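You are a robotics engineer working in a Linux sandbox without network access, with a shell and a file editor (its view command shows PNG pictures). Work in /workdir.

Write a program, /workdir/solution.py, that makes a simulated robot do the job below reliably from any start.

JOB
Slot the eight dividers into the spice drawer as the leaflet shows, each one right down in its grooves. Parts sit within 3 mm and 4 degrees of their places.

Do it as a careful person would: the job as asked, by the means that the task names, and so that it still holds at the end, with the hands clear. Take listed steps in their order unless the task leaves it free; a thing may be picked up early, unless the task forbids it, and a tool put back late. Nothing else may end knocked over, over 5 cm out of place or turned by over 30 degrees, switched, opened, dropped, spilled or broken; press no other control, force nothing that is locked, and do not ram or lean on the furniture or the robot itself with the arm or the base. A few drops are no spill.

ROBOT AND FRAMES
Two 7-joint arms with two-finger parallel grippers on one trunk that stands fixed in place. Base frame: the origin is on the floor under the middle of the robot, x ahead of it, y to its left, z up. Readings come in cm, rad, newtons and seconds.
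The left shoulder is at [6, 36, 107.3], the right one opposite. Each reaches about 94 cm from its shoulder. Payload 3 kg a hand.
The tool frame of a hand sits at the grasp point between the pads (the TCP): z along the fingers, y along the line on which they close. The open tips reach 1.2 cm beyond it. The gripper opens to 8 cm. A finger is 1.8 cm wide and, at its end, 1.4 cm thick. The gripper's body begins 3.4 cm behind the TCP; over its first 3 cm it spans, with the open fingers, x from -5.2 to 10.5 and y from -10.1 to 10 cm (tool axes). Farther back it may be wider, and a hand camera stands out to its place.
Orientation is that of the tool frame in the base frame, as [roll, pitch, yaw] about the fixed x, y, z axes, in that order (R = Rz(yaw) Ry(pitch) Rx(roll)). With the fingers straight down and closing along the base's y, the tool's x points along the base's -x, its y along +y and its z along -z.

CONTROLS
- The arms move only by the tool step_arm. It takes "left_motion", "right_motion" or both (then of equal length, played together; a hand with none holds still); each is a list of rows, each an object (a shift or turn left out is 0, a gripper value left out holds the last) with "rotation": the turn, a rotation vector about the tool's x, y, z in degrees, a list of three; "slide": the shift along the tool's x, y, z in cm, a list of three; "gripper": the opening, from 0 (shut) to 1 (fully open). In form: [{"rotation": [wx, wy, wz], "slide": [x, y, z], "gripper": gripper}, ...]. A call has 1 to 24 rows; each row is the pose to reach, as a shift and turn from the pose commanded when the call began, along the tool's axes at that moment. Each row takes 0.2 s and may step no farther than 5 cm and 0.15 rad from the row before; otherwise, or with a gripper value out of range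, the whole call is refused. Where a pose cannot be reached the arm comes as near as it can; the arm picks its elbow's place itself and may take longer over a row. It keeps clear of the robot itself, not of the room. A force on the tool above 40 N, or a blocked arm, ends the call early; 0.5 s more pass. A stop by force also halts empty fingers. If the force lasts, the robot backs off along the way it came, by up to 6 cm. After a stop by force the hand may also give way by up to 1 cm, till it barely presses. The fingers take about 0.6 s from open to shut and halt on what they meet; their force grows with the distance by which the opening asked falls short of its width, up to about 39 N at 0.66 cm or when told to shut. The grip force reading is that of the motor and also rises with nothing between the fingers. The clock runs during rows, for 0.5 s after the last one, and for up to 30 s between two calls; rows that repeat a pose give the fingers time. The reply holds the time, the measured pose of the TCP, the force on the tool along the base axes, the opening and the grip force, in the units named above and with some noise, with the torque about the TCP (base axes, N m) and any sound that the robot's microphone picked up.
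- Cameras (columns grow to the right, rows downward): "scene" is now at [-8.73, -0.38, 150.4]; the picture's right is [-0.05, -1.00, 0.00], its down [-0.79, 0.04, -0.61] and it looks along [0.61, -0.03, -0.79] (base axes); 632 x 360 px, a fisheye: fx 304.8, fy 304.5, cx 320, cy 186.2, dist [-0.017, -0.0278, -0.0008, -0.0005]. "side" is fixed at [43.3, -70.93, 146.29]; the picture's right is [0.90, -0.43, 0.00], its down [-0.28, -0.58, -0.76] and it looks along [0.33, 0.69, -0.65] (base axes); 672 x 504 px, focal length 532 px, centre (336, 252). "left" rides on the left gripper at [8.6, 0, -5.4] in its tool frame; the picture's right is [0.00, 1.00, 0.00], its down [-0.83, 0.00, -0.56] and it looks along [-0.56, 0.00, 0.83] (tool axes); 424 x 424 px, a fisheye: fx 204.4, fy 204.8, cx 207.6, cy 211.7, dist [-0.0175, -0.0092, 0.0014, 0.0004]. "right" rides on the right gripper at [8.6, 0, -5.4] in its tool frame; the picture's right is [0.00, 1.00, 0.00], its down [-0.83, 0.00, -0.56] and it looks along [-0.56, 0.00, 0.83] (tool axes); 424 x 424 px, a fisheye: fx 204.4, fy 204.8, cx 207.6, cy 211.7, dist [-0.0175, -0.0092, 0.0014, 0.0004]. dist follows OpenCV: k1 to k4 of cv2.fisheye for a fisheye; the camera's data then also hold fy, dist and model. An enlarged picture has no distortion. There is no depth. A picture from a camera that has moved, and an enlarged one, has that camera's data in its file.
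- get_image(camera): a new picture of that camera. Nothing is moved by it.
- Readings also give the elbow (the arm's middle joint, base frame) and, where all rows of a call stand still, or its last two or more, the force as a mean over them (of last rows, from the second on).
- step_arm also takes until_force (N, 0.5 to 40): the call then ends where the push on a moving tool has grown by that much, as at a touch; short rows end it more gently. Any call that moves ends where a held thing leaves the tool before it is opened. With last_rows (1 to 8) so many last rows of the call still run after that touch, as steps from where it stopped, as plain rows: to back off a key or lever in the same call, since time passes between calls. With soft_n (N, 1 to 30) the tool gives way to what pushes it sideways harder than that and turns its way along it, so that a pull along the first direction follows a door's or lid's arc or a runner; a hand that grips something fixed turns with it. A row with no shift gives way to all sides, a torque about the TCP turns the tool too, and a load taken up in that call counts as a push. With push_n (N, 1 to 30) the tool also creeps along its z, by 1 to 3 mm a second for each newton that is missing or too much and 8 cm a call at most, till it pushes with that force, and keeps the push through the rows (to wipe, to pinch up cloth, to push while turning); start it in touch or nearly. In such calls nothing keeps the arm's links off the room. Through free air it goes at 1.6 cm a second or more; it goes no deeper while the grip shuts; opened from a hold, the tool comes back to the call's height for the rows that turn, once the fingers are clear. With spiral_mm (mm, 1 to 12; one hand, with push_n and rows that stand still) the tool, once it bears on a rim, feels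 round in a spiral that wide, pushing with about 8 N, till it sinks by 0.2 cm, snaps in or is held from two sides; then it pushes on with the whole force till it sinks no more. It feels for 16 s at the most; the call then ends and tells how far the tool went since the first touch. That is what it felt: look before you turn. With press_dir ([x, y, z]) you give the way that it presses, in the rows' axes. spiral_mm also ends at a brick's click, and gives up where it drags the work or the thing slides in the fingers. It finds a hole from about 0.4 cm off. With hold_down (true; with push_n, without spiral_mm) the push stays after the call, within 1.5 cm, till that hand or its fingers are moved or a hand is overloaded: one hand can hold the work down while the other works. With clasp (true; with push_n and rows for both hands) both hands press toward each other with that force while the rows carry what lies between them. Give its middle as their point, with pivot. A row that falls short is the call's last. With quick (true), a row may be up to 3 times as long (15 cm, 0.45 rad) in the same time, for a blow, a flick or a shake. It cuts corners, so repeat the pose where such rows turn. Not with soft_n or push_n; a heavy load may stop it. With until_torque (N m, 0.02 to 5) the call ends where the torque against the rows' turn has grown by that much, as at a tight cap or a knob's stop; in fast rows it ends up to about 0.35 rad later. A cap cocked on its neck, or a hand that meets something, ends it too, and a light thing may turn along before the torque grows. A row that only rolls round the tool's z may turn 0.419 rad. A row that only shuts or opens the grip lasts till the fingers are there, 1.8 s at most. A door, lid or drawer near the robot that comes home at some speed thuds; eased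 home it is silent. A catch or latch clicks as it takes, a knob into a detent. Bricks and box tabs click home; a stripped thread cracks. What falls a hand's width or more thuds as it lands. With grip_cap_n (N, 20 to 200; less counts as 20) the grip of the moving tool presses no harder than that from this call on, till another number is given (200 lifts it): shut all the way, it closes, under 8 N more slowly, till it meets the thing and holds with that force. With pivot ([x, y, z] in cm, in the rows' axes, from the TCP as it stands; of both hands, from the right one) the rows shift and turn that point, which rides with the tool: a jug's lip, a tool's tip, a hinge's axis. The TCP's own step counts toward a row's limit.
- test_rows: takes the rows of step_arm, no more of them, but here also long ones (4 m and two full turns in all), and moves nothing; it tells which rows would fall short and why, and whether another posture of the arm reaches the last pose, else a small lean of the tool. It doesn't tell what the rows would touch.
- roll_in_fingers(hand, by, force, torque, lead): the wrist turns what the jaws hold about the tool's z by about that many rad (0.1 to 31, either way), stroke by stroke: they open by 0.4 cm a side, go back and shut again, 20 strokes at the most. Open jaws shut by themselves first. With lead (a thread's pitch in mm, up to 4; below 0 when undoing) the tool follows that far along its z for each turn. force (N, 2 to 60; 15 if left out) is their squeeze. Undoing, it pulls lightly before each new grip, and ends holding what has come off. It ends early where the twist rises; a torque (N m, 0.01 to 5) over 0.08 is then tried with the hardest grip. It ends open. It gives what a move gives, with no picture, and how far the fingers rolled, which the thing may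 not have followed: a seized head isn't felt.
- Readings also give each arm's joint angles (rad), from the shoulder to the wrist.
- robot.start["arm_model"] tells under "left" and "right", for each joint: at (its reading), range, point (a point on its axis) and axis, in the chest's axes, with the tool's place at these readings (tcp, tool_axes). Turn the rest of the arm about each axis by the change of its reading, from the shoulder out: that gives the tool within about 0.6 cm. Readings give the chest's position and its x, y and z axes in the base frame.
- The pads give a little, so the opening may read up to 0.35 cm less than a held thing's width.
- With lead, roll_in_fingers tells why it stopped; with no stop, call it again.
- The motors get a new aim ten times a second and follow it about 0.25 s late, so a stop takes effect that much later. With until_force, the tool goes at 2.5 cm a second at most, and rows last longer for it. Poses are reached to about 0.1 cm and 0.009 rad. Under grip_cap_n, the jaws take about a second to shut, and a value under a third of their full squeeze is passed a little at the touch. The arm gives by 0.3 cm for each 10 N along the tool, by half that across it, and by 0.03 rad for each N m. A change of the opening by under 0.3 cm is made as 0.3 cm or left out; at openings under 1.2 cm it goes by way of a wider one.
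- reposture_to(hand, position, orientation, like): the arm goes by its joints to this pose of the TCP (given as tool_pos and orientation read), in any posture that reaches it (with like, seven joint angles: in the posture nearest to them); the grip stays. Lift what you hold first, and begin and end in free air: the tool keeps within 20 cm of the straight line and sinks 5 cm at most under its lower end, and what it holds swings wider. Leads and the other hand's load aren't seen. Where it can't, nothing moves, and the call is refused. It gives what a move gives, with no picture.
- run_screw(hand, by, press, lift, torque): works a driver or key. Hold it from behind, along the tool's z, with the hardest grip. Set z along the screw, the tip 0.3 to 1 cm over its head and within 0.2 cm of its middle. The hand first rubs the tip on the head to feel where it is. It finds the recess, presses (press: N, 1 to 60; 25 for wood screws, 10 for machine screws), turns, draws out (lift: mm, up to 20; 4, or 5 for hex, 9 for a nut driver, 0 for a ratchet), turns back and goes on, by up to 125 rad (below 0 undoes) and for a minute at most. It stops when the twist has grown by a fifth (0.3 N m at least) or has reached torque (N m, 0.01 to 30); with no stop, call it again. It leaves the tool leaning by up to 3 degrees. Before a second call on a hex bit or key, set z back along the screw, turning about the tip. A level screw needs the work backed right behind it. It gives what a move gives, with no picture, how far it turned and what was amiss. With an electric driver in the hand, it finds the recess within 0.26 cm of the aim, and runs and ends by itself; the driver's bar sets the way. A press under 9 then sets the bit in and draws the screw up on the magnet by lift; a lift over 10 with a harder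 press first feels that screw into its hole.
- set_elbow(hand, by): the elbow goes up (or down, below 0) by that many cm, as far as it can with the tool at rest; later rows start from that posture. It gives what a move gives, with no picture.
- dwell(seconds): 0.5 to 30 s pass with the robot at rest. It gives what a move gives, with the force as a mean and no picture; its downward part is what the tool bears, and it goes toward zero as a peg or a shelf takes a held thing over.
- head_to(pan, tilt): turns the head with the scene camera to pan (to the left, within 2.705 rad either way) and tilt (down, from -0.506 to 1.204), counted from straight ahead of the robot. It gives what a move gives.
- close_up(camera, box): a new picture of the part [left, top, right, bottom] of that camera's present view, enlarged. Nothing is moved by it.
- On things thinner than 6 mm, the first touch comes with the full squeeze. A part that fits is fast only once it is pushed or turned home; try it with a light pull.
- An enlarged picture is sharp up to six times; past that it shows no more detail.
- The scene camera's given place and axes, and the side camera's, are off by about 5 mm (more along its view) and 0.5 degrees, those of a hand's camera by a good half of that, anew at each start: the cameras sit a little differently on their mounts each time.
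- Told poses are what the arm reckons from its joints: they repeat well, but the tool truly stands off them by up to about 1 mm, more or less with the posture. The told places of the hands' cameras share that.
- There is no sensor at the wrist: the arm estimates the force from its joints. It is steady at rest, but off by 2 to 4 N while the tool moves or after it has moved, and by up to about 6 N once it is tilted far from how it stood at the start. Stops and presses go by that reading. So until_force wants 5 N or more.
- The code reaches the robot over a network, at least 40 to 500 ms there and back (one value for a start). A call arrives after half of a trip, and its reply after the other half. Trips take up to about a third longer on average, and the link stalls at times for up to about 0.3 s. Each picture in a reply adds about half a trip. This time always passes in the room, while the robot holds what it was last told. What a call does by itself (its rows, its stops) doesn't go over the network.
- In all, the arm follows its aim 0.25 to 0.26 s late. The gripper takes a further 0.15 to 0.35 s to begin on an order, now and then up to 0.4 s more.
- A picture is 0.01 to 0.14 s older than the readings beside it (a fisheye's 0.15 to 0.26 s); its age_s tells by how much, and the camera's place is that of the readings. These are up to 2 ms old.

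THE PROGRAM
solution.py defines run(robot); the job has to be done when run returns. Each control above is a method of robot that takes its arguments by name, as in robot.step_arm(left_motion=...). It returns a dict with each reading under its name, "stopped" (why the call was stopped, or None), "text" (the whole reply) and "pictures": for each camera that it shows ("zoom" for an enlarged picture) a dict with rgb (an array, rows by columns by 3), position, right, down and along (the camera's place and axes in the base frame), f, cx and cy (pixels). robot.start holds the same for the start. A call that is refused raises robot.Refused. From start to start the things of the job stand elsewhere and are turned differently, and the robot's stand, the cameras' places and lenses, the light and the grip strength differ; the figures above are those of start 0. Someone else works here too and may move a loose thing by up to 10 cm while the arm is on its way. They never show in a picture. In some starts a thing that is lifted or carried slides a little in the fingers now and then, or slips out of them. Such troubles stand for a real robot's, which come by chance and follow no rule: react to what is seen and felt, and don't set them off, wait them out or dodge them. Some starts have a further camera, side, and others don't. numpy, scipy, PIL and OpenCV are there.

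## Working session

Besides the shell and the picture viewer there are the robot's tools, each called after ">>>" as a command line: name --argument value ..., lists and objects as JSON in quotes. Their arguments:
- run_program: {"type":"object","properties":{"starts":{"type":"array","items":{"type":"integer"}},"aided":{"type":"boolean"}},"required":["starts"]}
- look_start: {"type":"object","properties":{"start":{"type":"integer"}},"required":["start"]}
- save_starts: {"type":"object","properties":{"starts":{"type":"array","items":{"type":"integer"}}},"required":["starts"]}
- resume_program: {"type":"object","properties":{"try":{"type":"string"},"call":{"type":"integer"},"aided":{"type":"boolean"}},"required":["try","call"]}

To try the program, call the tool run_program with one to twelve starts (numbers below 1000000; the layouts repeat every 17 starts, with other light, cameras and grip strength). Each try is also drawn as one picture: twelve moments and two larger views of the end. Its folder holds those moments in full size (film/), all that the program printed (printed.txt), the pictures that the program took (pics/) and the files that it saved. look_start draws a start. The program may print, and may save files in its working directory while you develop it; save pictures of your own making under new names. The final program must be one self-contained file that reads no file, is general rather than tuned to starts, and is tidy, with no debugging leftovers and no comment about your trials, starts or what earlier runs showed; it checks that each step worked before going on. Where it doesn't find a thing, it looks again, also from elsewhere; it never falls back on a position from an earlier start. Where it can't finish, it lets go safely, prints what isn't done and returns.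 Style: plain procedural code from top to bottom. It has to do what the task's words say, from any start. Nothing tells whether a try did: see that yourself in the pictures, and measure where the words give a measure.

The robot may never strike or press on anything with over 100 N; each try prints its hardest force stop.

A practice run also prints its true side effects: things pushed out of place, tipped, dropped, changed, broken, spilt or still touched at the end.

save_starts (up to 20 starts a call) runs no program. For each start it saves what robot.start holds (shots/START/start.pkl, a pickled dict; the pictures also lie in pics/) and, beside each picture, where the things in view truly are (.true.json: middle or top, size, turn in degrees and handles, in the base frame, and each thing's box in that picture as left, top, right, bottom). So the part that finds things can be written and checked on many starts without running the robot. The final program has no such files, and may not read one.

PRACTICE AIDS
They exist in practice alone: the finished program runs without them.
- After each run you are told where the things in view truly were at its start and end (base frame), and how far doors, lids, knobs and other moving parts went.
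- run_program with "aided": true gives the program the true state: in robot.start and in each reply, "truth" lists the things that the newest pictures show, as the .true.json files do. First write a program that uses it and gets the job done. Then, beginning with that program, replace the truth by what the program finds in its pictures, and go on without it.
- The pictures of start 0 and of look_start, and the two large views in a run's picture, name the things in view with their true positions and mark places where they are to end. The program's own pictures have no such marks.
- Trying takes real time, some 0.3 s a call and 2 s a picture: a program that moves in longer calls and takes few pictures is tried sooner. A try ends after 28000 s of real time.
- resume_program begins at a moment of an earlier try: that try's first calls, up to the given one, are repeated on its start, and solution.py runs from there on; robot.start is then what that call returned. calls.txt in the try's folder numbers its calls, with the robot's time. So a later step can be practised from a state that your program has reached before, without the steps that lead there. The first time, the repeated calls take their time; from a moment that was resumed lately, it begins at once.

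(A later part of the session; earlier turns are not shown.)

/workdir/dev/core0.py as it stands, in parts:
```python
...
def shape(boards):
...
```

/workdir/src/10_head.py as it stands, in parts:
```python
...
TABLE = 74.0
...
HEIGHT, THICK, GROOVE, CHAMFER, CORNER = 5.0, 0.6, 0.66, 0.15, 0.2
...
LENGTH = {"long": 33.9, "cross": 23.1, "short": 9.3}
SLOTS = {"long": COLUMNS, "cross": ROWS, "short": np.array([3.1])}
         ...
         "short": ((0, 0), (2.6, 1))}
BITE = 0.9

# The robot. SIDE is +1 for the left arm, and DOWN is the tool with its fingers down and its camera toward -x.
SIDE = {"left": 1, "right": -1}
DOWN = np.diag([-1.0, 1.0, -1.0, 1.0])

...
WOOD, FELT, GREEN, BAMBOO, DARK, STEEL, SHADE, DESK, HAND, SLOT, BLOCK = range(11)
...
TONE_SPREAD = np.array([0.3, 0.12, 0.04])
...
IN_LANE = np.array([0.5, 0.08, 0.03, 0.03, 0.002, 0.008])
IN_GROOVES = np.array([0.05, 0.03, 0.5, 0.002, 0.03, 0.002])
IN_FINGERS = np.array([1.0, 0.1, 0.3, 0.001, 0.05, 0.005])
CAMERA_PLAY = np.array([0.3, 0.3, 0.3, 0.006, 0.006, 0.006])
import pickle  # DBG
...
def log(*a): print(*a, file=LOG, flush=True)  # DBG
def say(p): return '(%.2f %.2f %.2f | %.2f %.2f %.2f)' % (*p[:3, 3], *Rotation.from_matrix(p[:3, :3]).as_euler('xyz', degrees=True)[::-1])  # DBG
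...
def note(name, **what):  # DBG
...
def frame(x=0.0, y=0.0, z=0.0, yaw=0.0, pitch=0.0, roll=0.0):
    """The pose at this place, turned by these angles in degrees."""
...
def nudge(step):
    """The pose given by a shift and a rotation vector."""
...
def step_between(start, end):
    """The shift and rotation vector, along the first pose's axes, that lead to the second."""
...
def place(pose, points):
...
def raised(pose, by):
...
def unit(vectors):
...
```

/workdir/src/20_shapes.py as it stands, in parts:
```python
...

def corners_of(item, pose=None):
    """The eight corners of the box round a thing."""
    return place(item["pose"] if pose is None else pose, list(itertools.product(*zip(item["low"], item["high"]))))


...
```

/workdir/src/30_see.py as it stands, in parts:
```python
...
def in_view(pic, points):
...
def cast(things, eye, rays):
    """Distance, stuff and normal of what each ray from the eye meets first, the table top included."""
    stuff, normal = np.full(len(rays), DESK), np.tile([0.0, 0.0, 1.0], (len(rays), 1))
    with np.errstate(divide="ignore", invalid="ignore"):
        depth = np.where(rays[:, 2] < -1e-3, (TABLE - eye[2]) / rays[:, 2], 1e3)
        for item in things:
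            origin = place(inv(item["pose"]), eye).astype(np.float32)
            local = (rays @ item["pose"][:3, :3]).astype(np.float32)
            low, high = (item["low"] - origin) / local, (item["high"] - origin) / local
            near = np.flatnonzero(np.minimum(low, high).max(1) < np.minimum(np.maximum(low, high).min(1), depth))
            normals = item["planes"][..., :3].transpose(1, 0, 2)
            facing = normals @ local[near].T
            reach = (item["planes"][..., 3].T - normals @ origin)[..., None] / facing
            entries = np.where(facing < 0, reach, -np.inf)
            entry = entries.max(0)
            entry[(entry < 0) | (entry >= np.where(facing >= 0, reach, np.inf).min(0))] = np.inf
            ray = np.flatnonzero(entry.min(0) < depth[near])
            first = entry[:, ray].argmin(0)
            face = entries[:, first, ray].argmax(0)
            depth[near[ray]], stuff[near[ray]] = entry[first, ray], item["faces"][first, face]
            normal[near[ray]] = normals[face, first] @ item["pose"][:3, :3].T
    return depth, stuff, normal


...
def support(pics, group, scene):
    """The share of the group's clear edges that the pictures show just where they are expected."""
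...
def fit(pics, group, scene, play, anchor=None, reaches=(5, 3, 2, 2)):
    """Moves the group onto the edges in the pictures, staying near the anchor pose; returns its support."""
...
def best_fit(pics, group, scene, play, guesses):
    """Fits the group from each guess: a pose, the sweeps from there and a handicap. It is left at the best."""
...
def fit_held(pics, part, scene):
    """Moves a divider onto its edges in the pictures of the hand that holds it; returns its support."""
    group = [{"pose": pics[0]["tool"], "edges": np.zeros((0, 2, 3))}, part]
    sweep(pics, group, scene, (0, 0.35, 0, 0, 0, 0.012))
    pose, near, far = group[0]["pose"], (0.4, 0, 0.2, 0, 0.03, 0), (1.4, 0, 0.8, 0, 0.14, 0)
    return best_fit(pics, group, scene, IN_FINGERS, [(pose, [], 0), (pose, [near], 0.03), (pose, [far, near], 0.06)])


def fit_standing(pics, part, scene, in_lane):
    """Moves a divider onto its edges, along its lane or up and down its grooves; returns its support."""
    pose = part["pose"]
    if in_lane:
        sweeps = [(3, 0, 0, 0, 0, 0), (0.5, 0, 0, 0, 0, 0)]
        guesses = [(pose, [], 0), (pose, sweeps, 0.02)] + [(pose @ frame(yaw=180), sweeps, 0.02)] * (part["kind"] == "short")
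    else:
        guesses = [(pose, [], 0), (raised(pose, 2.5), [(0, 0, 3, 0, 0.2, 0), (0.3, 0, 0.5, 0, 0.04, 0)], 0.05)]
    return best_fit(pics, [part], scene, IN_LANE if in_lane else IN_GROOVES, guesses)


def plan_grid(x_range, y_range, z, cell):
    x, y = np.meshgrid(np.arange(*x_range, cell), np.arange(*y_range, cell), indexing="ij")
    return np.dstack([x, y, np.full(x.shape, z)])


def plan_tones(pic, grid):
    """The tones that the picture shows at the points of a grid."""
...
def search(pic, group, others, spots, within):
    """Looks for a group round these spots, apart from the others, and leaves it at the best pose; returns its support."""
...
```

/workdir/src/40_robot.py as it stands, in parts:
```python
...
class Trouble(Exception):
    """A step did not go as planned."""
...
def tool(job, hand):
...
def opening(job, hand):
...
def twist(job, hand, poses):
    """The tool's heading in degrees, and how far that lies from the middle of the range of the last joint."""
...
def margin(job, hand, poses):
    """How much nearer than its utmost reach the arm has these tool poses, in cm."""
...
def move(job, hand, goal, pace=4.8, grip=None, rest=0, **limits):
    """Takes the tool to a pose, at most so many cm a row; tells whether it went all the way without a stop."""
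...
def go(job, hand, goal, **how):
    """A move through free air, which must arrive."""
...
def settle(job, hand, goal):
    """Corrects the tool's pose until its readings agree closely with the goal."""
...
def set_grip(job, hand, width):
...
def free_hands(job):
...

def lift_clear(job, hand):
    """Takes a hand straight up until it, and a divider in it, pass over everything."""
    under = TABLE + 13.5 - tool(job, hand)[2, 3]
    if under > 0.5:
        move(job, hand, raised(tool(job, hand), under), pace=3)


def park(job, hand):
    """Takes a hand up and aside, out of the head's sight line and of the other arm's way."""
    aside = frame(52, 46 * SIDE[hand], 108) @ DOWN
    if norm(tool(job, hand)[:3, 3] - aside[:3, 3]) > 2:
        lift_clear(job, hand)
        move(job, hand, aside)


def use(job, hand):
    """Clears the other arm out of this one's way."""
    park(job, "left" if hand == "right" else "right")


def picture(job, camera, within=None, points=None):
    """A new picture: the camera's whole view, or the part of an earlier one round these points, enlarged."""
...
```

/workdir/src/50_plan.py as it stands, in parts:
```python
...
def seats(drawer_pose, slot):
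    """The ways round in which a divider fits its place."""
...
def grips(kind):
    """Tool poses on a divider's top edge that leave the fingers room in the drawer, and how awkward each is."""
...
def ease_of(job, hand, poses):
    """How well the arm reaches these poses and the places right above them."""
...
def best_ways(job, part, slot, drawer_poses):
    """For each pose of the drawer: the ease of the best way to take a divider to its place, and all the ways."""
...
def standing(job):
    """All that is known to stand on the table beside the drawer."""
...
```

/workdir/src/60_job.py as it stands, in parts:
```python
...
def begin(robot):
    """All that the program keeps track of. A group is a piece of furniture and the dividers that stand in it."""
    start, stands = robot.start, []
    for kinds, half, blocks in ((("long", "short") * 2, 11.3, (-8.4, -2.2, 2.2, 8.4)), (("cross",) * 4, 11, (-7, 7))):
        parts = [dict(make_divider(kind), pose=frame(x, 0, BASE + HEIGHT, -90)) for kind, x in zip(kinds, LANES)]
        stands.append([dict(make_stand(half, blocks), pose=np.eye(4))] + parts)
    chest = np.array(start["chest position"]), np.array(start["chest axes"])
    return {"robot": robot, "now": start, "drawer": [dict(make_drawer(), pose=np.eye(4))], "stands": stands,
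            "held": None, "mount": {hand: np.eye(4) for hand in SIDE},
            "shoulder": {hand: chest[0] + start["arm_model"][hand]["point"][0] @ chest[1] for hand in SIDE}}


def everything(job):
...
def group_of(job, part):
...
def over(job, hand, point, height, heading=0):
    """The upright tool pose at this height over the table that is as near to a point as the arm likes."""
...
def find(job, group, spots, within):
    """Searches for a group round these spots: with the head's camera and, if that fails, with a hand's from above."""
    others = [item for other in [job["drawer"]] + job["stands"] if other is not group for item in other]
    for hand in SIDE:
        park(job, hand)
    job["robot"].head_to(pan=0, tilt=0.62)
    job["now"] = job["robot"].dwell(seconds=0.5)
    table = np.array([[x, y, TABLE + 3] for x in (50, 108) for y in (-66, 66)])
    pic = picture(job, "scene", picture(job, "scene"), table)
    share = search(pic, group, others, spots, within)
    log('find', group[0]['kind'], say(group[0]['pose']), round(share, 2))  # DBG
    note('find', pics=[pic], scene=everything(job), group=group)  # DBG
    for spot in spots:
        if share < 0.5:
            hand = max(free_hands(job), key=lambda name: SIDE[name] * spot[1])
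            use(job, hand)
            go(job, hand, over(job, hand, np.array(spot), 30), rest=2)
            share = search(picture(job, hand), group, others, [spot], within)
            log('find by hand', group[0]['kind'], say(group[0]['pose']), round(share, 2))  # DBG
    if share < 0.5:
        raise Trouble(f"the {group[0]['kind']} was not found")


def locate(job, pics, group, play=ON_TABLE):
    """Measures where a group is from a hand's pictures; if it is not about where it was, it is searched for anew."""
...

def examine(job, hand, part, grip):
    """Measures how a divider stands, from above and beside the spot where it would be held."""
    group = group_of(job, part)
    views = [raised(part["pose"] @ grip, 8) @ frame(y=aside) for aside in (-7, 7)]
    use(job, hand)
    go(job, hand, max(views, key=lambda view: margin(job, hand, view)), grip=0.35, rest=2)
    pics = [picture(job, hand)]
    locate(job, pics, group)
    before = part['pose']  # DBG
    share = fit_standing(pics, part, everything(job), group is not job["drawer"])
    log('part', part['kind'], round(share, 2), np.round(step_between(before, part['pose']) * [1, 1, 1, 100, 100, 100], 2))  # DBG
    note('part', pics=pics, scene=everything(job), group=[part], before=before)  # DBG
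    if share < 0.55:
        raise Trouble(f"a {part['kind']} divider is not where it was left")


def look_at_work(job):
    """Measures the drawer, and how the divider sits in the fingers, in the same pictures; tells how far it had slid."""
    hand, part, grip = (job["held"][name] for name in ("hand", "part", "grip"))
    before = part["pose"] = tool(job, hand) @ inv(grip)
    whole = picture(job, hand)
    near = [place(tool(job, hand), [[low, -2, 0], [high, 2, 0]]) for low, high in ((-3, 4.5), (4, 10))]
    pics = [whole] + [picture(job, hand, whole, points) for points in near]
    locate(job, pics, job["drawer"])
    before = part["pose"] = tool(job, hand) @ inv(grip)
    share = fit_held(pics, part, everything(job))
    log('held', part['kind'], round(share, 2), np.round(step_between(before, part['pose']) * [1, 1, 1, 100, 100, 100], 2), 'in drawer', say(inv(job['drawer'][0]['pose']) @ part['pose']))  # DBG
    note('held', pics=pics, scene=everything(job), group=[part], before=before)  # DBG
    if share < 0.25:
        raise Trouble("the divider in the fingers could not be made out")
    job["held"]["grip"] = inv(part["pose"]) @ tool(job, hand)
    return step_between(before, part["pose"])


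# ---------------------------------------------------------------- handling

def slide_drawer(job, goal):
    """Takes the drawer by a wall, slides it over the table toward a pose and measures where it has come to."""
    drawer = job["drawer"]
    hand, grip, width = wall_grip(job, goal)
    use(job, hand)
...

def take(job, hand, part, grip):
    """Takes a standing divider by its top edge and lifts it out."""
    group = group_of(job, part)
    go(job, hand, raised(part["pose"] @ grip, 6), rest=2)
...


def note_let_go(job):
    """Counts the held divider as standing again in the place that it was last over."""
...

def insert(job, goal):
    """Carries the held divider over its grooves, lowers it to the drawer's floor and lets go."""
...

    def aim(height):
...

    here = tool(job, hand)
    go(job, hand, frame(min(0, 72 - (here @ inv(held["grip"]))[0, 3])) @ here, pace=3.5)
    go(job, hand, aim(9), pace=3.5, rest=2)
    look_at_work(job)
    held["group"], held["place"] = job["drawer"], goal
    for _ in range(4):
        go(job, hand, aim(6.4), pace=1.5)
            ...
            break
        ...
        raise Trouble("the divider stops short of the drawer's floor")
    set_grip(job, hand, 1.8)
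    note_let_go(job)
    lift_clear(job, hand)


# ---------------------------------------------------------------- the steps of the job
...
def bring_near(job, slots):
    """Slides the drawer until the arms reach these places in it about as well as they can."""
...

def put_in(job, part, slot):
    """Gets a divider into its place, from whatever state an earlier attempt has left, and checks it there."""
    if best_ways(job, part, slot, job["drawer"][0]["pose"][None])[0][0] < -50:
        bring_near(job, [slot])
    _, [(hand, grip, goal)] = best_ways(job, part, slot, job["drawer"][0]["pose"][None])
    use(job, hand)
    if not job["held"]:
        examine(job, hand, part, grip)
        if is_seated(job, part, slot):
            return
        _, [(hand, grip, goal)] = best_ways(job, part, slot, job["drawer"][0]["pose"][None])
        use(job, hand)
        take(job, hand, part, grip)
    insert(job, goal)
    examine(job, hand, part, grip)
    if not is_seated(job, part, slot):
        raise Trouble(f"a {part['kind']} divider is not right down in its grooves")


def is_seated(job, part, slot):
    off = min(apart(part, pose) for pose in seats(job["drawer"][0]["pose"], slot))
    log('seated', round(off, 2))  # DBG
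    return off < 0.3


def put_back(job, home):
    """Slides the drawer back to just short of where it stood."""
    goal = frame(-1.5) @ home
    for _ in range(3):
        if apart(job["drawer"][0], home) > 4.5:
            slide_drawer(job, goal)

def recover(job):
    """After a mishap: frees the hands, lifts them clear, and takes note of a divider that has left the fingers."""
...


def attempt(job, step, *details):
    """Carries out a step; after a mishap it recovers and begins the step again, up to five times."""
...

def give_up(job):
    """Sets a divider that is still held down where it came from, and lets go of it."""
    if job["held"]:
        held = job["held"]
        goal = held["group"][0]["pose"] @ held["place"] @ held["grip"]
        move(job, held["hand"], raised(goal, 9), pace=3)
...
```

View /workdir/view/a.png

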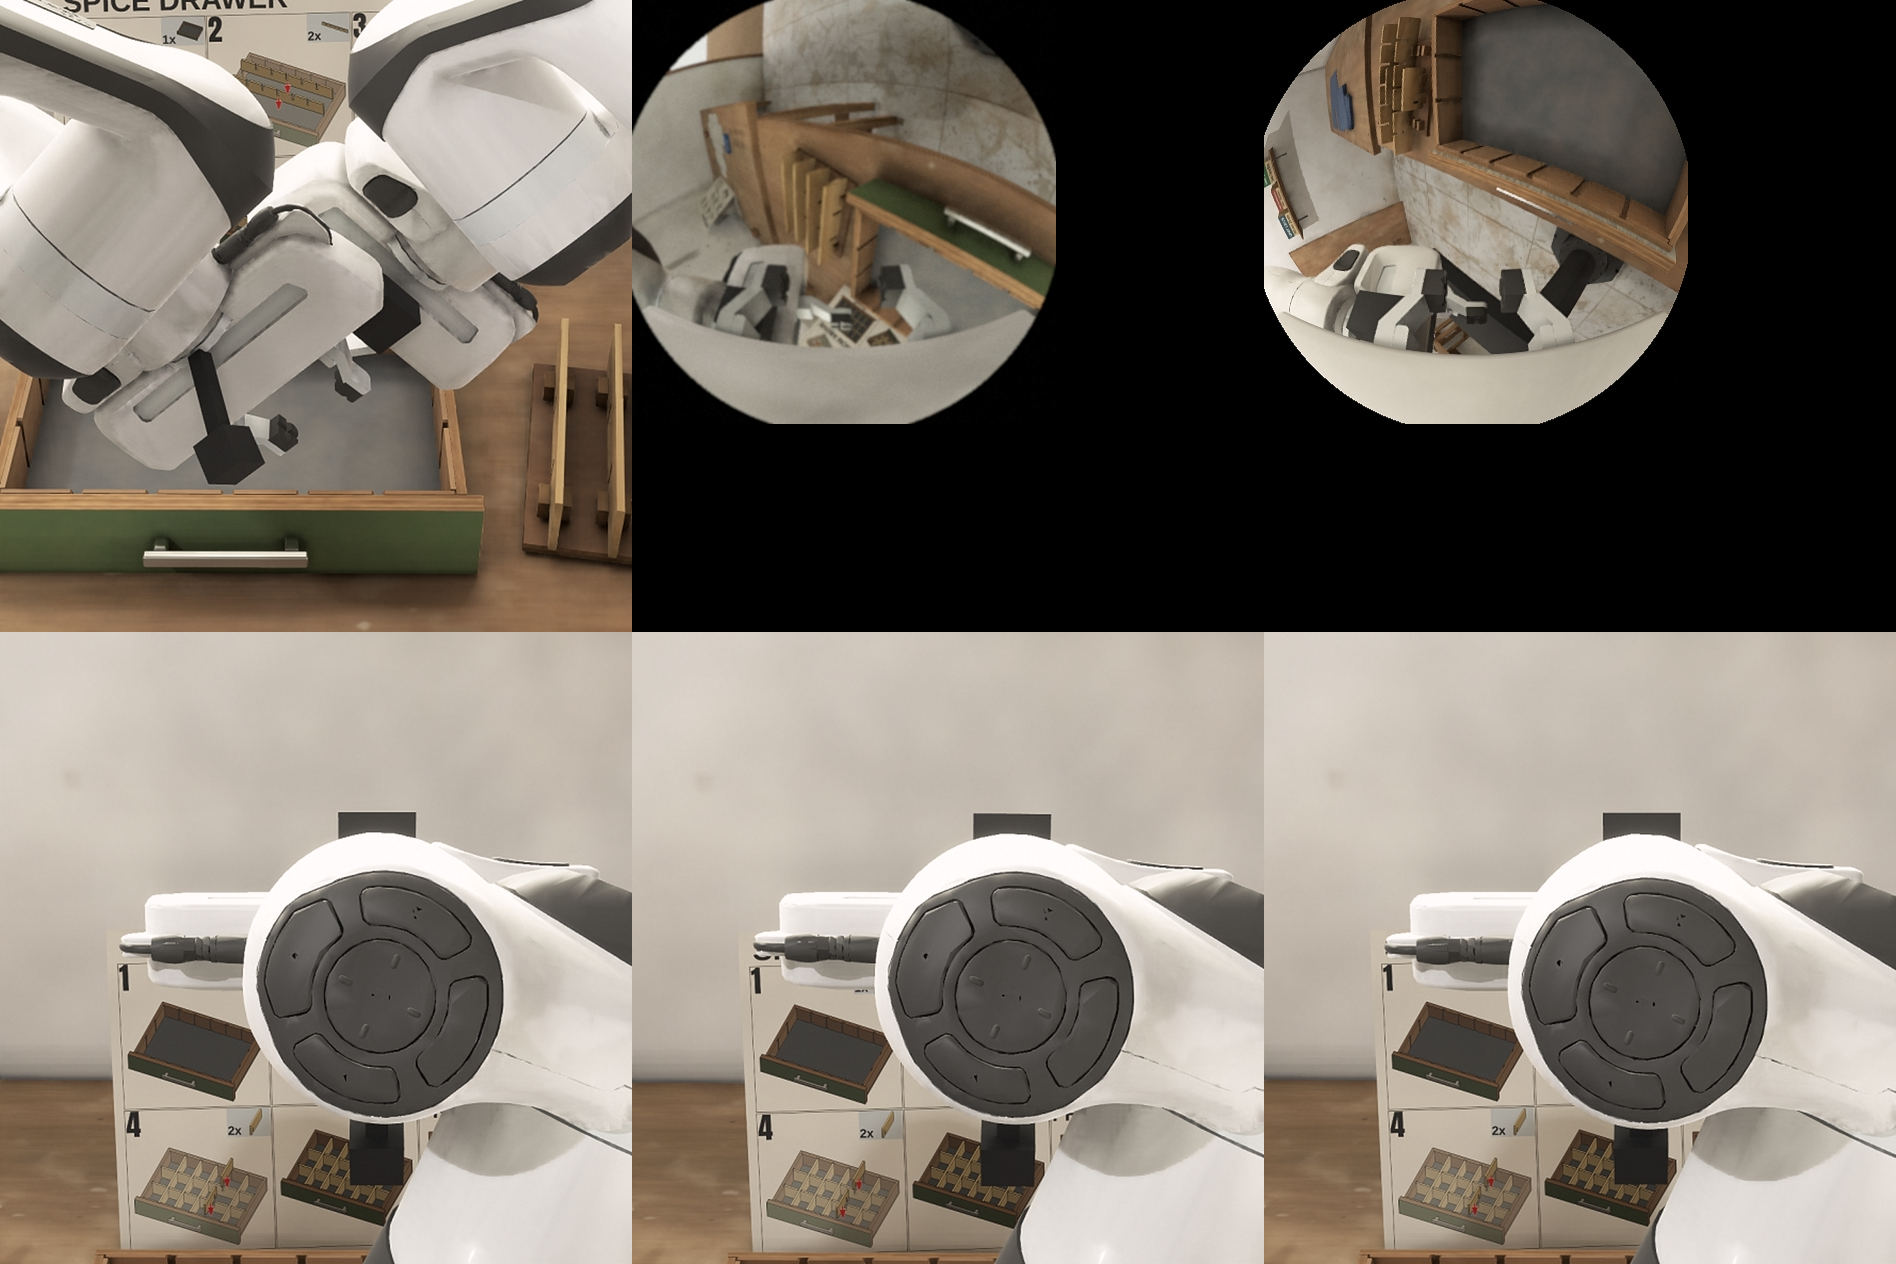

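```bash
cd /workdir
python3 - <<'E'
def sub(f,a,b,n=1):
    s=open(f).read(); assert a in s,(f,a); open(f,'w').write(s.replace(a,b,n))
def cut(f,a,b,new):
    s=open(f).read(); i=s.index(a); j=s.index(b,i) if b else len(s); open(f,'w').write(s[:i]+new+s[j:])
f='/workdir/src/10_head.py'
sub(f,"BITE = 0.9\n","BITE = 0.9\n\n# Where a divider that lies flat may be taken across its height.\nFLAT_HOLDS = {\"long\": (2.8, 8.4, 13.5), \"cross\": (1.5, 5.7, 9), \"short\": (3.6,)}\n")
sub(f,"CAMERA_PLAY =","LOOSE = np.array([0.5, 0.5, 0.5, 0.1, 0.1, 0.1])\nCAMERA_PLAY =")

f='/workdir/src/30_see.py'
cut(f,'def fit_standing','def plan_grid','''def turn_right_way(pics, part, flips, handicap=0.0):
    """Turns a divider's pose by that one of the flips after which the pictures show its slots best."""
    depth = -HEIGHT / 2 + (0.5 if part["kind"] == "long" else -0.5)
    spots = np.array([[[x + aside, 0, depth] for aside in (-0.9, 0, 0.9)] for x in SLOTS[part["kind"]]])
    poses, contrasts = [part["pose"] @ flip for flip in flips], []
    for pose in poses:
        contrast = 0.0
        for pic in pics:
            points = place(pose, spots + [0, THICK / 2 * np.sign(place(inv(pose), pic["eye"][:3, 3])[1]), 0])
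            tones = plan_tones(pic, points)
            contrast += (norm(tones[:, ::2] - tones[:, 1:2], axis=2).min(1) * in_view(pic, points).all(1)).mean()
        contrasts.append(contrast - handicap * bool(contrasts))
    log('   flips', np.round(contrasts, 1))  # DBG
    part["pose"] = poses[np.argmax(contrasts)]


''')
s=open(f).read()
open(f,'w').write(s.rstrip()+'''


def heights(scene, grid):
    """How high the known things stand at the points of a grid."""
    eye = grid.mean((0, 1)) + [0, 0, 2000]
    rays = unit(grid.reshape(-1, 3) - eye)
    return (eye[2] + cast(scene, eye, rays)[0] * rays[:, 2]).reshape(grid.shape[:2]).astype(np.float32)


def read_off(chart, grid, points):
    """The values that a chart over a grid has under these points."""
    index = np.rint((points[..., :2] - grid[0, 0, :2]) / (grid[1, 0, 0] - grid[0, 0, 0])).astype(int)
    return chart[index[..., 0].clip(0, len(grid) - 1), index[..., 1].clip(0, grid.shape[1] - 1)]


def stray_bamboo(pic, scene, grid):
    """Along the rays through a grid: how much the picture speaks for a further divider, and from what height on."""
    eye = pic["eye"][:3, 3]
    rays = unit(grid.reshape(-1, 3) - eye)
    depth, stuff, normal = cast(scene + pic["hands"], eye, rays)
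    stuff, level = stuff.reshape(grid.shape[:2]), normal[:, 2].reshape(grid.shape[:2]) > 0.85
    light, warm, green = cv2.GaussianBlur(plan_tones(pic, grid) * TONE_SPREAD, (0, 0), 1).transpose(2, 0, 1)
    seen = in_view(pic, grid) & (stuff != HAND)
    desk = seen & (stuff == DESK) & (warm > np.percentile(warm[seen], 40))
    light, green = light - np.median(light[desk]), green - np.median(green[desk])
    bamboo = np.clip((green + 0.03 * light.clip(0, 0.5) - 0.028) / 0.015, -1, 1)
    known = cv2.dilate(np.isin(stuff, (BAMBOO, SLOT, GREEN)).astype(np.uint8), np.ones((3, 3))) > 0
    worth = np.where(known, 0.1 + 0.5 * (light > 0.2) * ~level, 1)
    gain = seen * np.where(bamboo > 0, bamboo * worth, bamboo)
    return gain.astype(np.float32), (eye[2] + depth * rays[:, 2]).reshape(stuff.shape)


def stray_score(views, grid, ground, points):
    """How well each set of points lies in stray bamboo in all views, and clear of the known things."""
    score = -2.0 * (points[..., 2] < read_off(ground, grid, points))
    for eye, gain, behind in views:
        through = eye + (points - eye) * (grid[0, 0, 2] - eye[2]) / (points[..., 2:] - eye[2])
        score += read_off(gain, grid, through) * (points[..., 2] > read_off(behind, grid, through) - 0.3) / len(views)
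    return score.mean(-1)


def stray_poses(pics, part, scene):
    """Poses near a divider's last one at which it explains the stray bamboo in the pictures, by a random search."""
    chance, middle, half = np.random.default_rng(0), part["pose"][:3, 3], LENGTH[part["kind"]] / 2 - 0.3
    grid = plan_grid(*(middle[:2] + np.array([[-36], [36]])).T, TABLE + 3, 0.25)
    views = [(pic["eye"][:3, 3], *stray_bamboo(pic, scene, grid)) for pic in pics]
    ground = cv2.erode(heights(scene, grid), np.ones((3, 3)))
    lattice = np.array([[x, 0, z] for x in np.linspace(-half, half, 12) for z in (-2.2, 0, 2.2)])
    stages = [(spread, [(eye, cv2.GaussianBlur(gain, (0, 0), 1.5 * spread), behind) for eye, gain, behind in views])
              for spread in np.geomspace(3, 0.1, 16)]
    found = []
    for roll in (0, 45, 90, 90, 135):
        centres = chance.normal([*middle[:2], TABLE + 4], [8, 8, 2], (6000, 3))
        turns = Rotation.from_euler("xyz", chance.normal([roll, 0, 0], [15, 200 / half, 999], (6000, 3)), degrees=True)
        for spread, blurred in stages:
            score = stray_score(blurred, grid, ground, centres[:, None] + lattice @ turns.as_matrix().transpose(0, 2, 1))
            best = np.repeat(np.argsort(-score)[:75], 20)
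            pose = nudge(np.append(centres[best[0]], turns[best[0]].as_rotvec())) @ frame(z=HEIGHT / 2)
            steps = chance.normal(0, spread / 2, (len(best), 6)) * [1, 1, 1, 1 / 3, 1 / half, 1 / half]
            centres, turns = centres[best] + steps[:, :3], turns[best] * Rotation.from_rotvec(steps[:, 3:])
        found.append((score.max(), pose))
    return found


def fit_loose(pics, part, scene):
    """Finds how a divider lies that has fallen near its last pose; returns its support."""
    flips = [frame(yaw=turn) @ frame(z=-HEIGHT / 2, roll=roll) @ frame(z=HEIGHT / 2)
             for turn in (0, 180) for roll in (0, 180)]
    tried = []
    for score, part["pose"] in stray_poses(pics, part, scene):
        fit(pics, [part], scene + [part], LOOSE, reaches=(6, 4, 3))
        turn_right_way(pics, part, flips)
        share = fit(pics, [part], scene + [part], LOOSE, reaches=(3, 2, 2))
        log('   stray', round(score, 2), round(share, 2), say(part['pose']))  # DBG
        tried.append((share + score, share, part["pose"]))
    _, share, part["pose"] = max(tried, key=lambda trial: trial[0])
    return share


''')
sub(f,"(TABLE - eye[2]) / rays[:, 2], 1e3)","(TABLE - eye[2]) / rays[:, 2], 1e4)")

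f='/workdir/src/40_robot.py'
cut(f,'def lift_clear','def park','''def other(hand):
    return "left" if hand == "right" else "right"


def lift_clear(job, hand):
    """Takes a hand straight up until it, and a divider in it, pass over everything."""
    lowest = tool(job, hand)[2, 3] - 4.1
    if hand not in free_hands(job):
        lowest = min(lowest, corners_of(job["held"]["part"], tool(job, hand) @ inv(job["held"]["grip"]))[:, 2].min())
    if lowest < TABLE + 9:
        move(job, hand, raised(tool(job, hand), TABLE + 9.8 - lowest), pace=2.5)


def let_go(job, hand):
    """Opens the fingers a little and draws them straight back."""
    set_grip(job, hand, min(opening(job, hand) + 1.2, 8))
    move(job, hand, tool(job, hand) @ frame(z=-5), pace=2.5)


''')
sub(f,'park(job, "left" if hand == "right" else "right")','park(job, other(hand))')

f='/workdir/src/50_plan.py'
s=open(f).read()
open(f,'w').write(s.rstrip()+'''


def flat_grips(kind):
    """Tool poses that take a divider across its height from either face, and how awkward each is."""
    poses, costs = [], []
    for x, end, face, heading, lean, deep in itertools.product(FLAT_HOLDS[kind], (-1, 1), (-90, 90), (0, 180),
                                                               (0, 12, -12), (0.48, 1.1)):
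        poses.append(frame(end * x, 0, -HEIGHT / 2, roll=face) @ frame(0, 0, 1.5 - deep, heading, lean) @ DOWN)
        costs.append(3 + x / 6 + abs(lean) / 6 - deep)
    return np.array(poses), np.array(costs)


def has_room(job, poses, width):
    """Whether the hand, opened for this width, comes down to each of these poses clear of the known things."""
    gape = width / 2 + 0.8
    blocks = [((-0.9, 0.9), (gape - 0.7, gape + 1.4), 1.2), ((-1.2, 1.2), (gape + 1.4, gape + 2.6), -1),
              ((-2.6, 2.6), (0, 10.1), -3.2), ((-6.5, 10.5), (0, 2), -4.4)]
    points = np.array([[x, side * y, z - back, 1] for xs, ys, z in blocks for side in (-1, 1) for back in (0, 2)
                       for x in np.arange(xs[0], xs[1] + 0.3, 0.6) for y in np.arange(ys[0], ys[1] + 0.3, 0.6)])
    points = (poses @ points.T).transpose(0, 2, 1)
    grid = plan_grid(*(poses[:, :2, 3].mean(0) + np.array([[-30], [30]])).T, TABLE, 0.2)
    ground = cv2.dilate(heights(job["drawer"] + standing(job), grid), np.ones((3, 3)))
    return (poses[:, 2, 2] < -0.64) & ((points[..., 2] - read_off(ground, grid, points)).min(1) > -0.12)


def pick_up_way(job, part, slot):
    """The hand and grip for a loose divider, and the grip by which the other hand takes it over, if it lies flat."""
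    (upright, upright_costs), (flat, flat_costs) = grips(part["kind"]), flat_grips(part["kind"])
    goals, options = np.array(seats(job["drawer"][0]["pose"], slot)), []
    placing = {hand: ease_of(job, hand, goals[:, None] @ upright).max(0).clip(-10) - upright_costs for hand in SIDE}
    palms = [poses[:, 0] @ np.array([[0, 0, -3.4, 1], [0, 0, -10, 1]]).T for poses in (flat, upright)]
    between = abs(palms[0][:, None, :, None] - palms[1][None, :, None, :]).min((2, 3))
    room = has_room(job, part["pose"] @ upright, THICK), has_room(job, part["pose"] @ flat, HEIGHT)
    for hand in SIDE:
        ease = ease_of(job, hand, part["pose"] @ upright) + placing[hand]
        options += [(ease[i], hand, upright[i], None) for i in np.flatnonzero(room[0])]
        ease = placing[other(hand)] + np.where(between > 6, np.minimum(between, 10) - 10, -100)
        ease += (ease_of(job, hand, part["pose"] @ flat) - flat_costs)[:, None]
        options += [(ease[i].max(), hand, flat[i], upright[ease[i].argmax()]) for i in np.flatnonzero(room[1])]
    ease, hand, grip, then = max(options, key=lambda option: option[0], default=(-100, None, None, None))
    log('pick_up_way', round(ease, 1), hand, room[0].sum(), room[1].sum(), None if grip is None else say(grip), None if then is None else say(then))  # DBG
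    if ease < -50:
        raise Trouble(f"the fallen {part['kind']} divider lies where the fingers cannot take it")
    return hand, grip, then


def meeting(job):
    """The pose of the held divider over the drawer at which both hands, leaning toward each other, reach it best."""
    hand, grip, then = (job["held"][name] for name in ("hand", "grip", "then"))
    spots = list(itertools.product((6, 9, 12), (-30, -15, 0, 15, 30), (0, 180), (-45, 45)))
    poses = np.array([frame(job["edge"] + x, 0, TABLE + 20, yaw + turn, roll=roll) for x, yaw, turn, roll in spots])
    ease = np.array([x / 3 - abs(yaw) / 10 for x, yaw, _, _ in spots])
    for name, tools in ((hand, poses @ grip), (other(hand), poses @ then)):
        ease += np.where((tools[:, 1, 2] * SIDE[name] < 0) & (tools[:, 2, 2] < 0), ease_of(job, name, tools), -1000)
    return poses[ease.argmax()]


''')

f='/workdir/src/60_job.py'
sub(f,'"held": None, "mount"','"held": None, "loose": None, "mount"')
sub(f,'''    others = [item for other in [job["drawer"]] + job["stands"] if other is not group for item in other]''','''    others = [item for rest in [job["drawer"]] + job["stands"] if rest is not group for item in rest]''')
cut(f,'def examine','def look_at_work','''def examine(job, hand, part, grip):
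    """Measures how a divider stands in its lane or its grooves, from above and beside the spot where it is held."""
    group = group_of(job, part)
    views = [raised(part["pose"] @ grip, 8) @ frame(y=aside) for aside in (-7, 7)]
    use(job, hand)
    go(job, hand, max(views, key=lambda view: margin(job, hand, view)), grip=0.35, rest=2)
    pics = [picture(job, hand)]
    locate(job, pics, group)
    if part["kind"] == "short":
        pics.append(picture(job, hand, pics[0], corners_of(part)))
    before = part['pose']  # DBG
    if group is job["drawer"]:
        share = fit(pics, [part], everything(job), IN_GROOVES)
    else:
        guesses = [(part["pose"], [], 0), (part["pose"], [(2, 0.3, 0, 0, 0, 0)], 0.03)]
        share = best_fit(pics, [part], everything(job), IN_LANE, guesses)
        turn_right_way(pics[-1:], part, [np.eye(4), frame(yaw=180)], 1.0)
    log('part', part['kind'], round(share, 2), np.round(step_between(before, part['pose']) * [1, 1, 1, 100, 100, 100], 2))  # DBG
    note('part', pics=pics, scene=everything(job), group=[part], before=before)  # DBG
    if share < 0.55:
        count_as_loose(job, part)
        raise Trouble(f"a {part['kind']} divider is not where it should stand")


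def count_as_loose(job, part):
    for group in [job["drawer"]] + job["stands"]:
        group[:] = [item for item in group if item is not part]
    job["held"], job["loose"] = None, part


def look_for(job, part):
    """Finds a loose divider from three sides round its last pose; returns the pictures."""
    spot = part["pose"][:3, 3]
    hand = max(SIDE, key=lambda name: margin(job, name, frame(*spot) @ DOWN))
    use(job, hand)
    middle, pics = -twist(job, hand, frame(*spot) @ DOWN)[1], []
    for heading in middle + np.array([110, 0, -110]) * SIDE[hand]:
        go(job, hand, over(job, hand, place(frame(*spot, heading), [-5, 0, 0]), 22, heading), grip=0.35, rest=2)
        pics.append(picture(job, hand))
    note('loose', pics=pics, scene=everything(job), group=[part])  # DBG
    share = fit_loose(pics, part, everything(job))
    log('loose', part['kind'], round(share, 2), say(part['pose'] @ frame(z=-2.5)), [(t['centre'], t['yaw'], t.get('tilt')) for t in sorted(pics[1]['truth'] or [], key=lambda t: norm(place(part['pose'], [0, 0, -2.5]) - t['centre']))[:1]])  # DBG
    if share < 0.5:
        raise Trouble(f"the fallen {part['kind']} divider was not found")
    return pics


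''')
cut(f,'def take','def insert','''def take(job, hand, part, grip, then=None):
    """Takes a divider by its top edge or, if the other hand is then to take it over, across its height."""
    width = THICK if then is None else HEIGHT
    go(job, hand, part["pose"] @ grip @ frame(z=-2.8), grip=(width + 1.6) / 8)
    go(job, hand, part["pose"] @ grip, pace=1, until_force=8)
    settle(job, hand, part["pose"] @ grip)
    set_grip(job, hand, 0)
    if abs(opening(job, hand) - width) > 0.3:
        let_go(job, hand)
        raise Trouble("the fingers did not close on the divider")
    off = step_between(grip, inv(part["pose"]) @ tool(job, hand)) * [1, 0, 1, 0, 1, 0]
    count_as_loose(job, part)
    job["held"], job["loose"] = {"hand": hand, "part": part, "grip": grip @ nudge(off), "then": then}, None


def lift(job):
    """Lifts the held divider clear, and draws it toward the robot, where it has room to turn."""
    hand, grip = job["held"]["hand"], job["held"]["grip"]
    lift_clear(job, hand)
    if opening(job, hand) < THICK / 2:
        raise Trouble("the divider slipped out of the fingers")
    ahead = (tool(job, hand) @ inv(grip))[0, 3] - 72
    if ahead > 0:
        go(job, hand, frame(-ahead) @ tool(job, hand), pace=3.5)


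def take_from_stand(job, part, slot):
    """Looks at a divider in its lane and takes it."""
    _, [(hand, grip, _)] = best_ways(job, part, slot, job["drawer"][0]["pose"][None])
    examine(job, hand, part, grip)
    _, [(hand, grip, _)] = best_ways(job, part, slot, job["drawer"][0]["pose"][None])
    use(job, hand)
    go(job, hand, raised(part["pose"] @ grip, 6), rest=2)
    locate(job, [picture(job, hand)], group_of(job, part))
    take(job, hand, part, grip)


def pick_up(job, part, slot, pics):
    """Takes a loose divider that these pictures show, after a closer look."""
    hand, grip, then = pick_up_way(job, part, slot)
    use(job, hand)
    lift_clear(job, hand)
    above = part["pose"] @ grip @ frame(z=-7)
    go(job, hand, raised(above, max(0, TABLE + 15 - above[2, 3])))
    go(job, hand, above, rest=2)
    before = part['pose']  # DBG
    pics = pics + [picture(job, hand)]
    share = fit(pics, [part], everything(job) + [part], LOOSE)
    log('closer', round(share, 2), np.round(step_between(before, part['pose']) * [1, 1, 1, 100, 100, 100], 2))  # DBG
    take(job, hand, part, grip, then)


def hand_over(job):
    """Passes a divider that is held across its height to the other hand, which takes it by its top edge."""
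    giver, part, grip, then = (job["held"][name] for name in ("hand", "part", "grip", "then"))
    taker, part["pose"] = other(giver), meeting(job)
    use(job, giver)
    here, there = tool(job, giver), part["pose"] @ grip
    go(job, giver, frame(*(there - here)[:3, 3]) @ here, pace=3)
    go(job, giver, there, pace=3)
    go(job, taker, part["pose"] @ then @ frame(z=-16), grip=0.5)
    go(job, taker, part["pose"] @ then @ frame(z=-6), rest=2)
    pics = [picture(job, hand) for hand in SIDE]
    before = part["pose"] = tool(job, giver) @ inv(grip)
    group = [handle(tool(job, giver)), part]
    guesses = [(group[0]["pose"], [], 0), (group[0]["pose"], [(1, 0, 0, 0.2, 0.2, 0)], 0.03)]
    share = best_fit(pics, group, everything(job), LOOSE, guesses)
    log('meeting', round(share, 2), np.round(step_between(before, part['pose']) * [1, 1, 1, 100, 100, 100], 2))  # DBG
    note('meeting', pics=pics, scene=everything(job), group=[part])  # DBG
    take(job, taker, part, then)
    let_go(job, giver)
    go(job, giver, tool(job, giver) @ frame(z=-10))
    park(job, giver)


''')
sub(f,'''    here = tool(job, hand)
    go(job, hand, frame(min(0, 72 - (here @ inv(held["grip"]))[0, 3])) @ here, pace=3.5)
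    go(job, hand, aim(9), pace=3.5, rest=2)
    look_at_work(job)
    held["group"], held["place"] = job["drawer"], goal
''','''    go(job, hand, aim(9), pace=3.5, rest=2)
    look_at_work(job)
''')
sub(f,'''    set_grip(job, hand, 1.8)
    note_let_go(job)
    lift_clear(job, hand)
''','''    set_grip(job, hand, 1.8)
    job["held"], held["part"]["pose"] = None, drawer["pose"] @ goal
    job["drawer"].append(held["part"])
    lift_clear(job, hand)
''')
cut(f,'def put_in','def is_seated','''def put_in(job, part, slot):
    """Gets a divider into its place, from whatever state an earlier attempt has left, and checks it there."""
    if job["loose"]:
        pics = look_for(job, part)
        if is_seated(job, part, slot):
            job["drawer"].append(part)
            job["loose"] = None
            return
        pick_up(job, part, slot, pics)
    elif not job["held"] and group_of(job, part) is not job["drawer"]:
        if best_ways(job, part, slot, job["drawer"][0]["pose"][None])[0][0] < -50:
            bring_near(job, [slot])
        take_from_stand(job, part, slot)
    if job["held"]:
        lift(job)
        if job["held"]["then"] is not None:
            hand_over(job)
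        if best_ways(job, part, slot, job["drawer"][0]["pose"][None])[0][0] < -50:
            bring_near(job, [slot])
    _, [(hand, grip, goal)] = best_ways(job, part, slot, job["drawer"][0]["pose"][None])
    if job["held"]:
        use(job, hand)
        insert(job, goal)
    examine(job, hand, part, grip)
    if not is_seated(job, part, slot):
        count_as_loose(job, part)
        raise Trouble(f"a {part['kind']} divider is not right down in its grooves")


''')
cut(f,'def recover','def attempt','''def set_down(job):
    """Lowers the held divider until it rests on something, and lets go of it."""
    hand, part, grip = (job["held"][name] for name in ("hand", "part", "grip"))
    if tool(job, hand)[2, 3] > TABLE + 20:
        move(job, hand, frame(*job["drawer"][0]["pose"][:2, 3], TABLE + 16, twist(job, hand, tool(job, hand))[0]) @ DOWN)
    move(job, hand, raised(tool(job, hand), TABLE + 2 - tool(job, hand)[2, 3]), pace=1, until_force=6)
    part["pose"] = tool(job, hand) @ inv(grip)
    count_as_loose(job, part)
    let_go(job, hand)


def recover(job):
    """After a mishap: takes note of a divider that has left the fingers, frees the hands and lifts them clear."""
    held = job["held"]
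    if held and opening(job, held["hand"]) < THICK / 2:
        held["part"]["pose"] = tool(job, held["hand"]) @ inv(held["grip"])
        count_as_loose(job, held["part"])
    elif held and abs(opening(job, held["hand"]) - (THICK if held["then"] is None else HEIGHT)) > 0.5:
        set_down(job)
    for hand in free_hands(job):
        if job["now"][hand + "_finger_force"] > 5 or tool(job, hand)[2, 2] > -0.9:
            let_go(job, hand)
    for hand in SIDE:
        lift_clear(job, hand)


''')
cut(f,'def give_up','def run','')
sub(f,'''        give_up(job)
''','''        if job["held"]:
            set_down(job)
''')
f='/workdir/src/30_see.py'
sub(f,'''group = [{"pose": pics[0]["tool"], "edges": np.zeros((0, 2, 3))}, part]''','''group = [handle(pics[0]["tool"]), part]''')
sub('/workdir/src/20_shapes.py','def corners_of','''def handle(pose):
    """A thing without edges: at the head of a group, it gives the axes along and about which the group is moved."""
    return {"pose": pose, "edges": np.zeros((0, 2, 3))}


def corners_of''')
E
cat > dev/tail_drop.py <<'E'


# injects a drop into the first carry of chosen dividers
_rng = np.random.default_rng()
_insert, _rows_to, _plan = insert, rows_to, {"seen": [], "drop": None}
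FIRST = 0
def rows_to(job, hand, goal, pace):
    rows, last = _rows_to(job, hand, goal, pace)
    if _plan["drop"] is not None:
        t = np.interp(_plan["drop"], [x * x * (3 - 2 * x) for x in np.linspace(0, 1, 50)], np.linspace(0, 1, 50))
        k = int(np.clip(t * len(rows), 1, len(rows) - 1)); _plan["drop"] = None
        rows = rows[:k + 3]; rows[k] = dict(rows[k], gripper=0.2)
        job["now"] = job["robot"].step_arm(**{hand + "_motion": rows})
        set_grip(job, hand, 0)
        log('DROPPED at', say(tool(job, hand) @ DOWN))
        raise Trouble("injected drop")
    return rows, last
def insert(job, goal):
    part = job["held"]["part"]
    if not any(p is part for p in _plan["seen"]):
        _plan["seen"].append(part)
        if len(_plan["seen"]) > _plan["first"]: _plan["drop"] = _rng.uniform(0, 1)
    _insert(job, goal)
_run = run
def run(robot):
    import traceback, builtins
    global print
    print = log
    _plan["first"] = FIRST if FIRST is not None else int(_rng.choice([0, 2, 4, 6]))
    try:
        _run(robot)
    except Exception:
        log(traceback.format_exc()); builtins.print('FAILED', traceback.format_exc()[-200:])
E
sed -i 's/^FIRST = 0/FIRST = None/' dev/tail_drop.py; ./build.sh dev dev/tail_drop.py; python3 -m pyflakes solution.py 2>/dev/null | head
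```

```text
1369 solution.py
```

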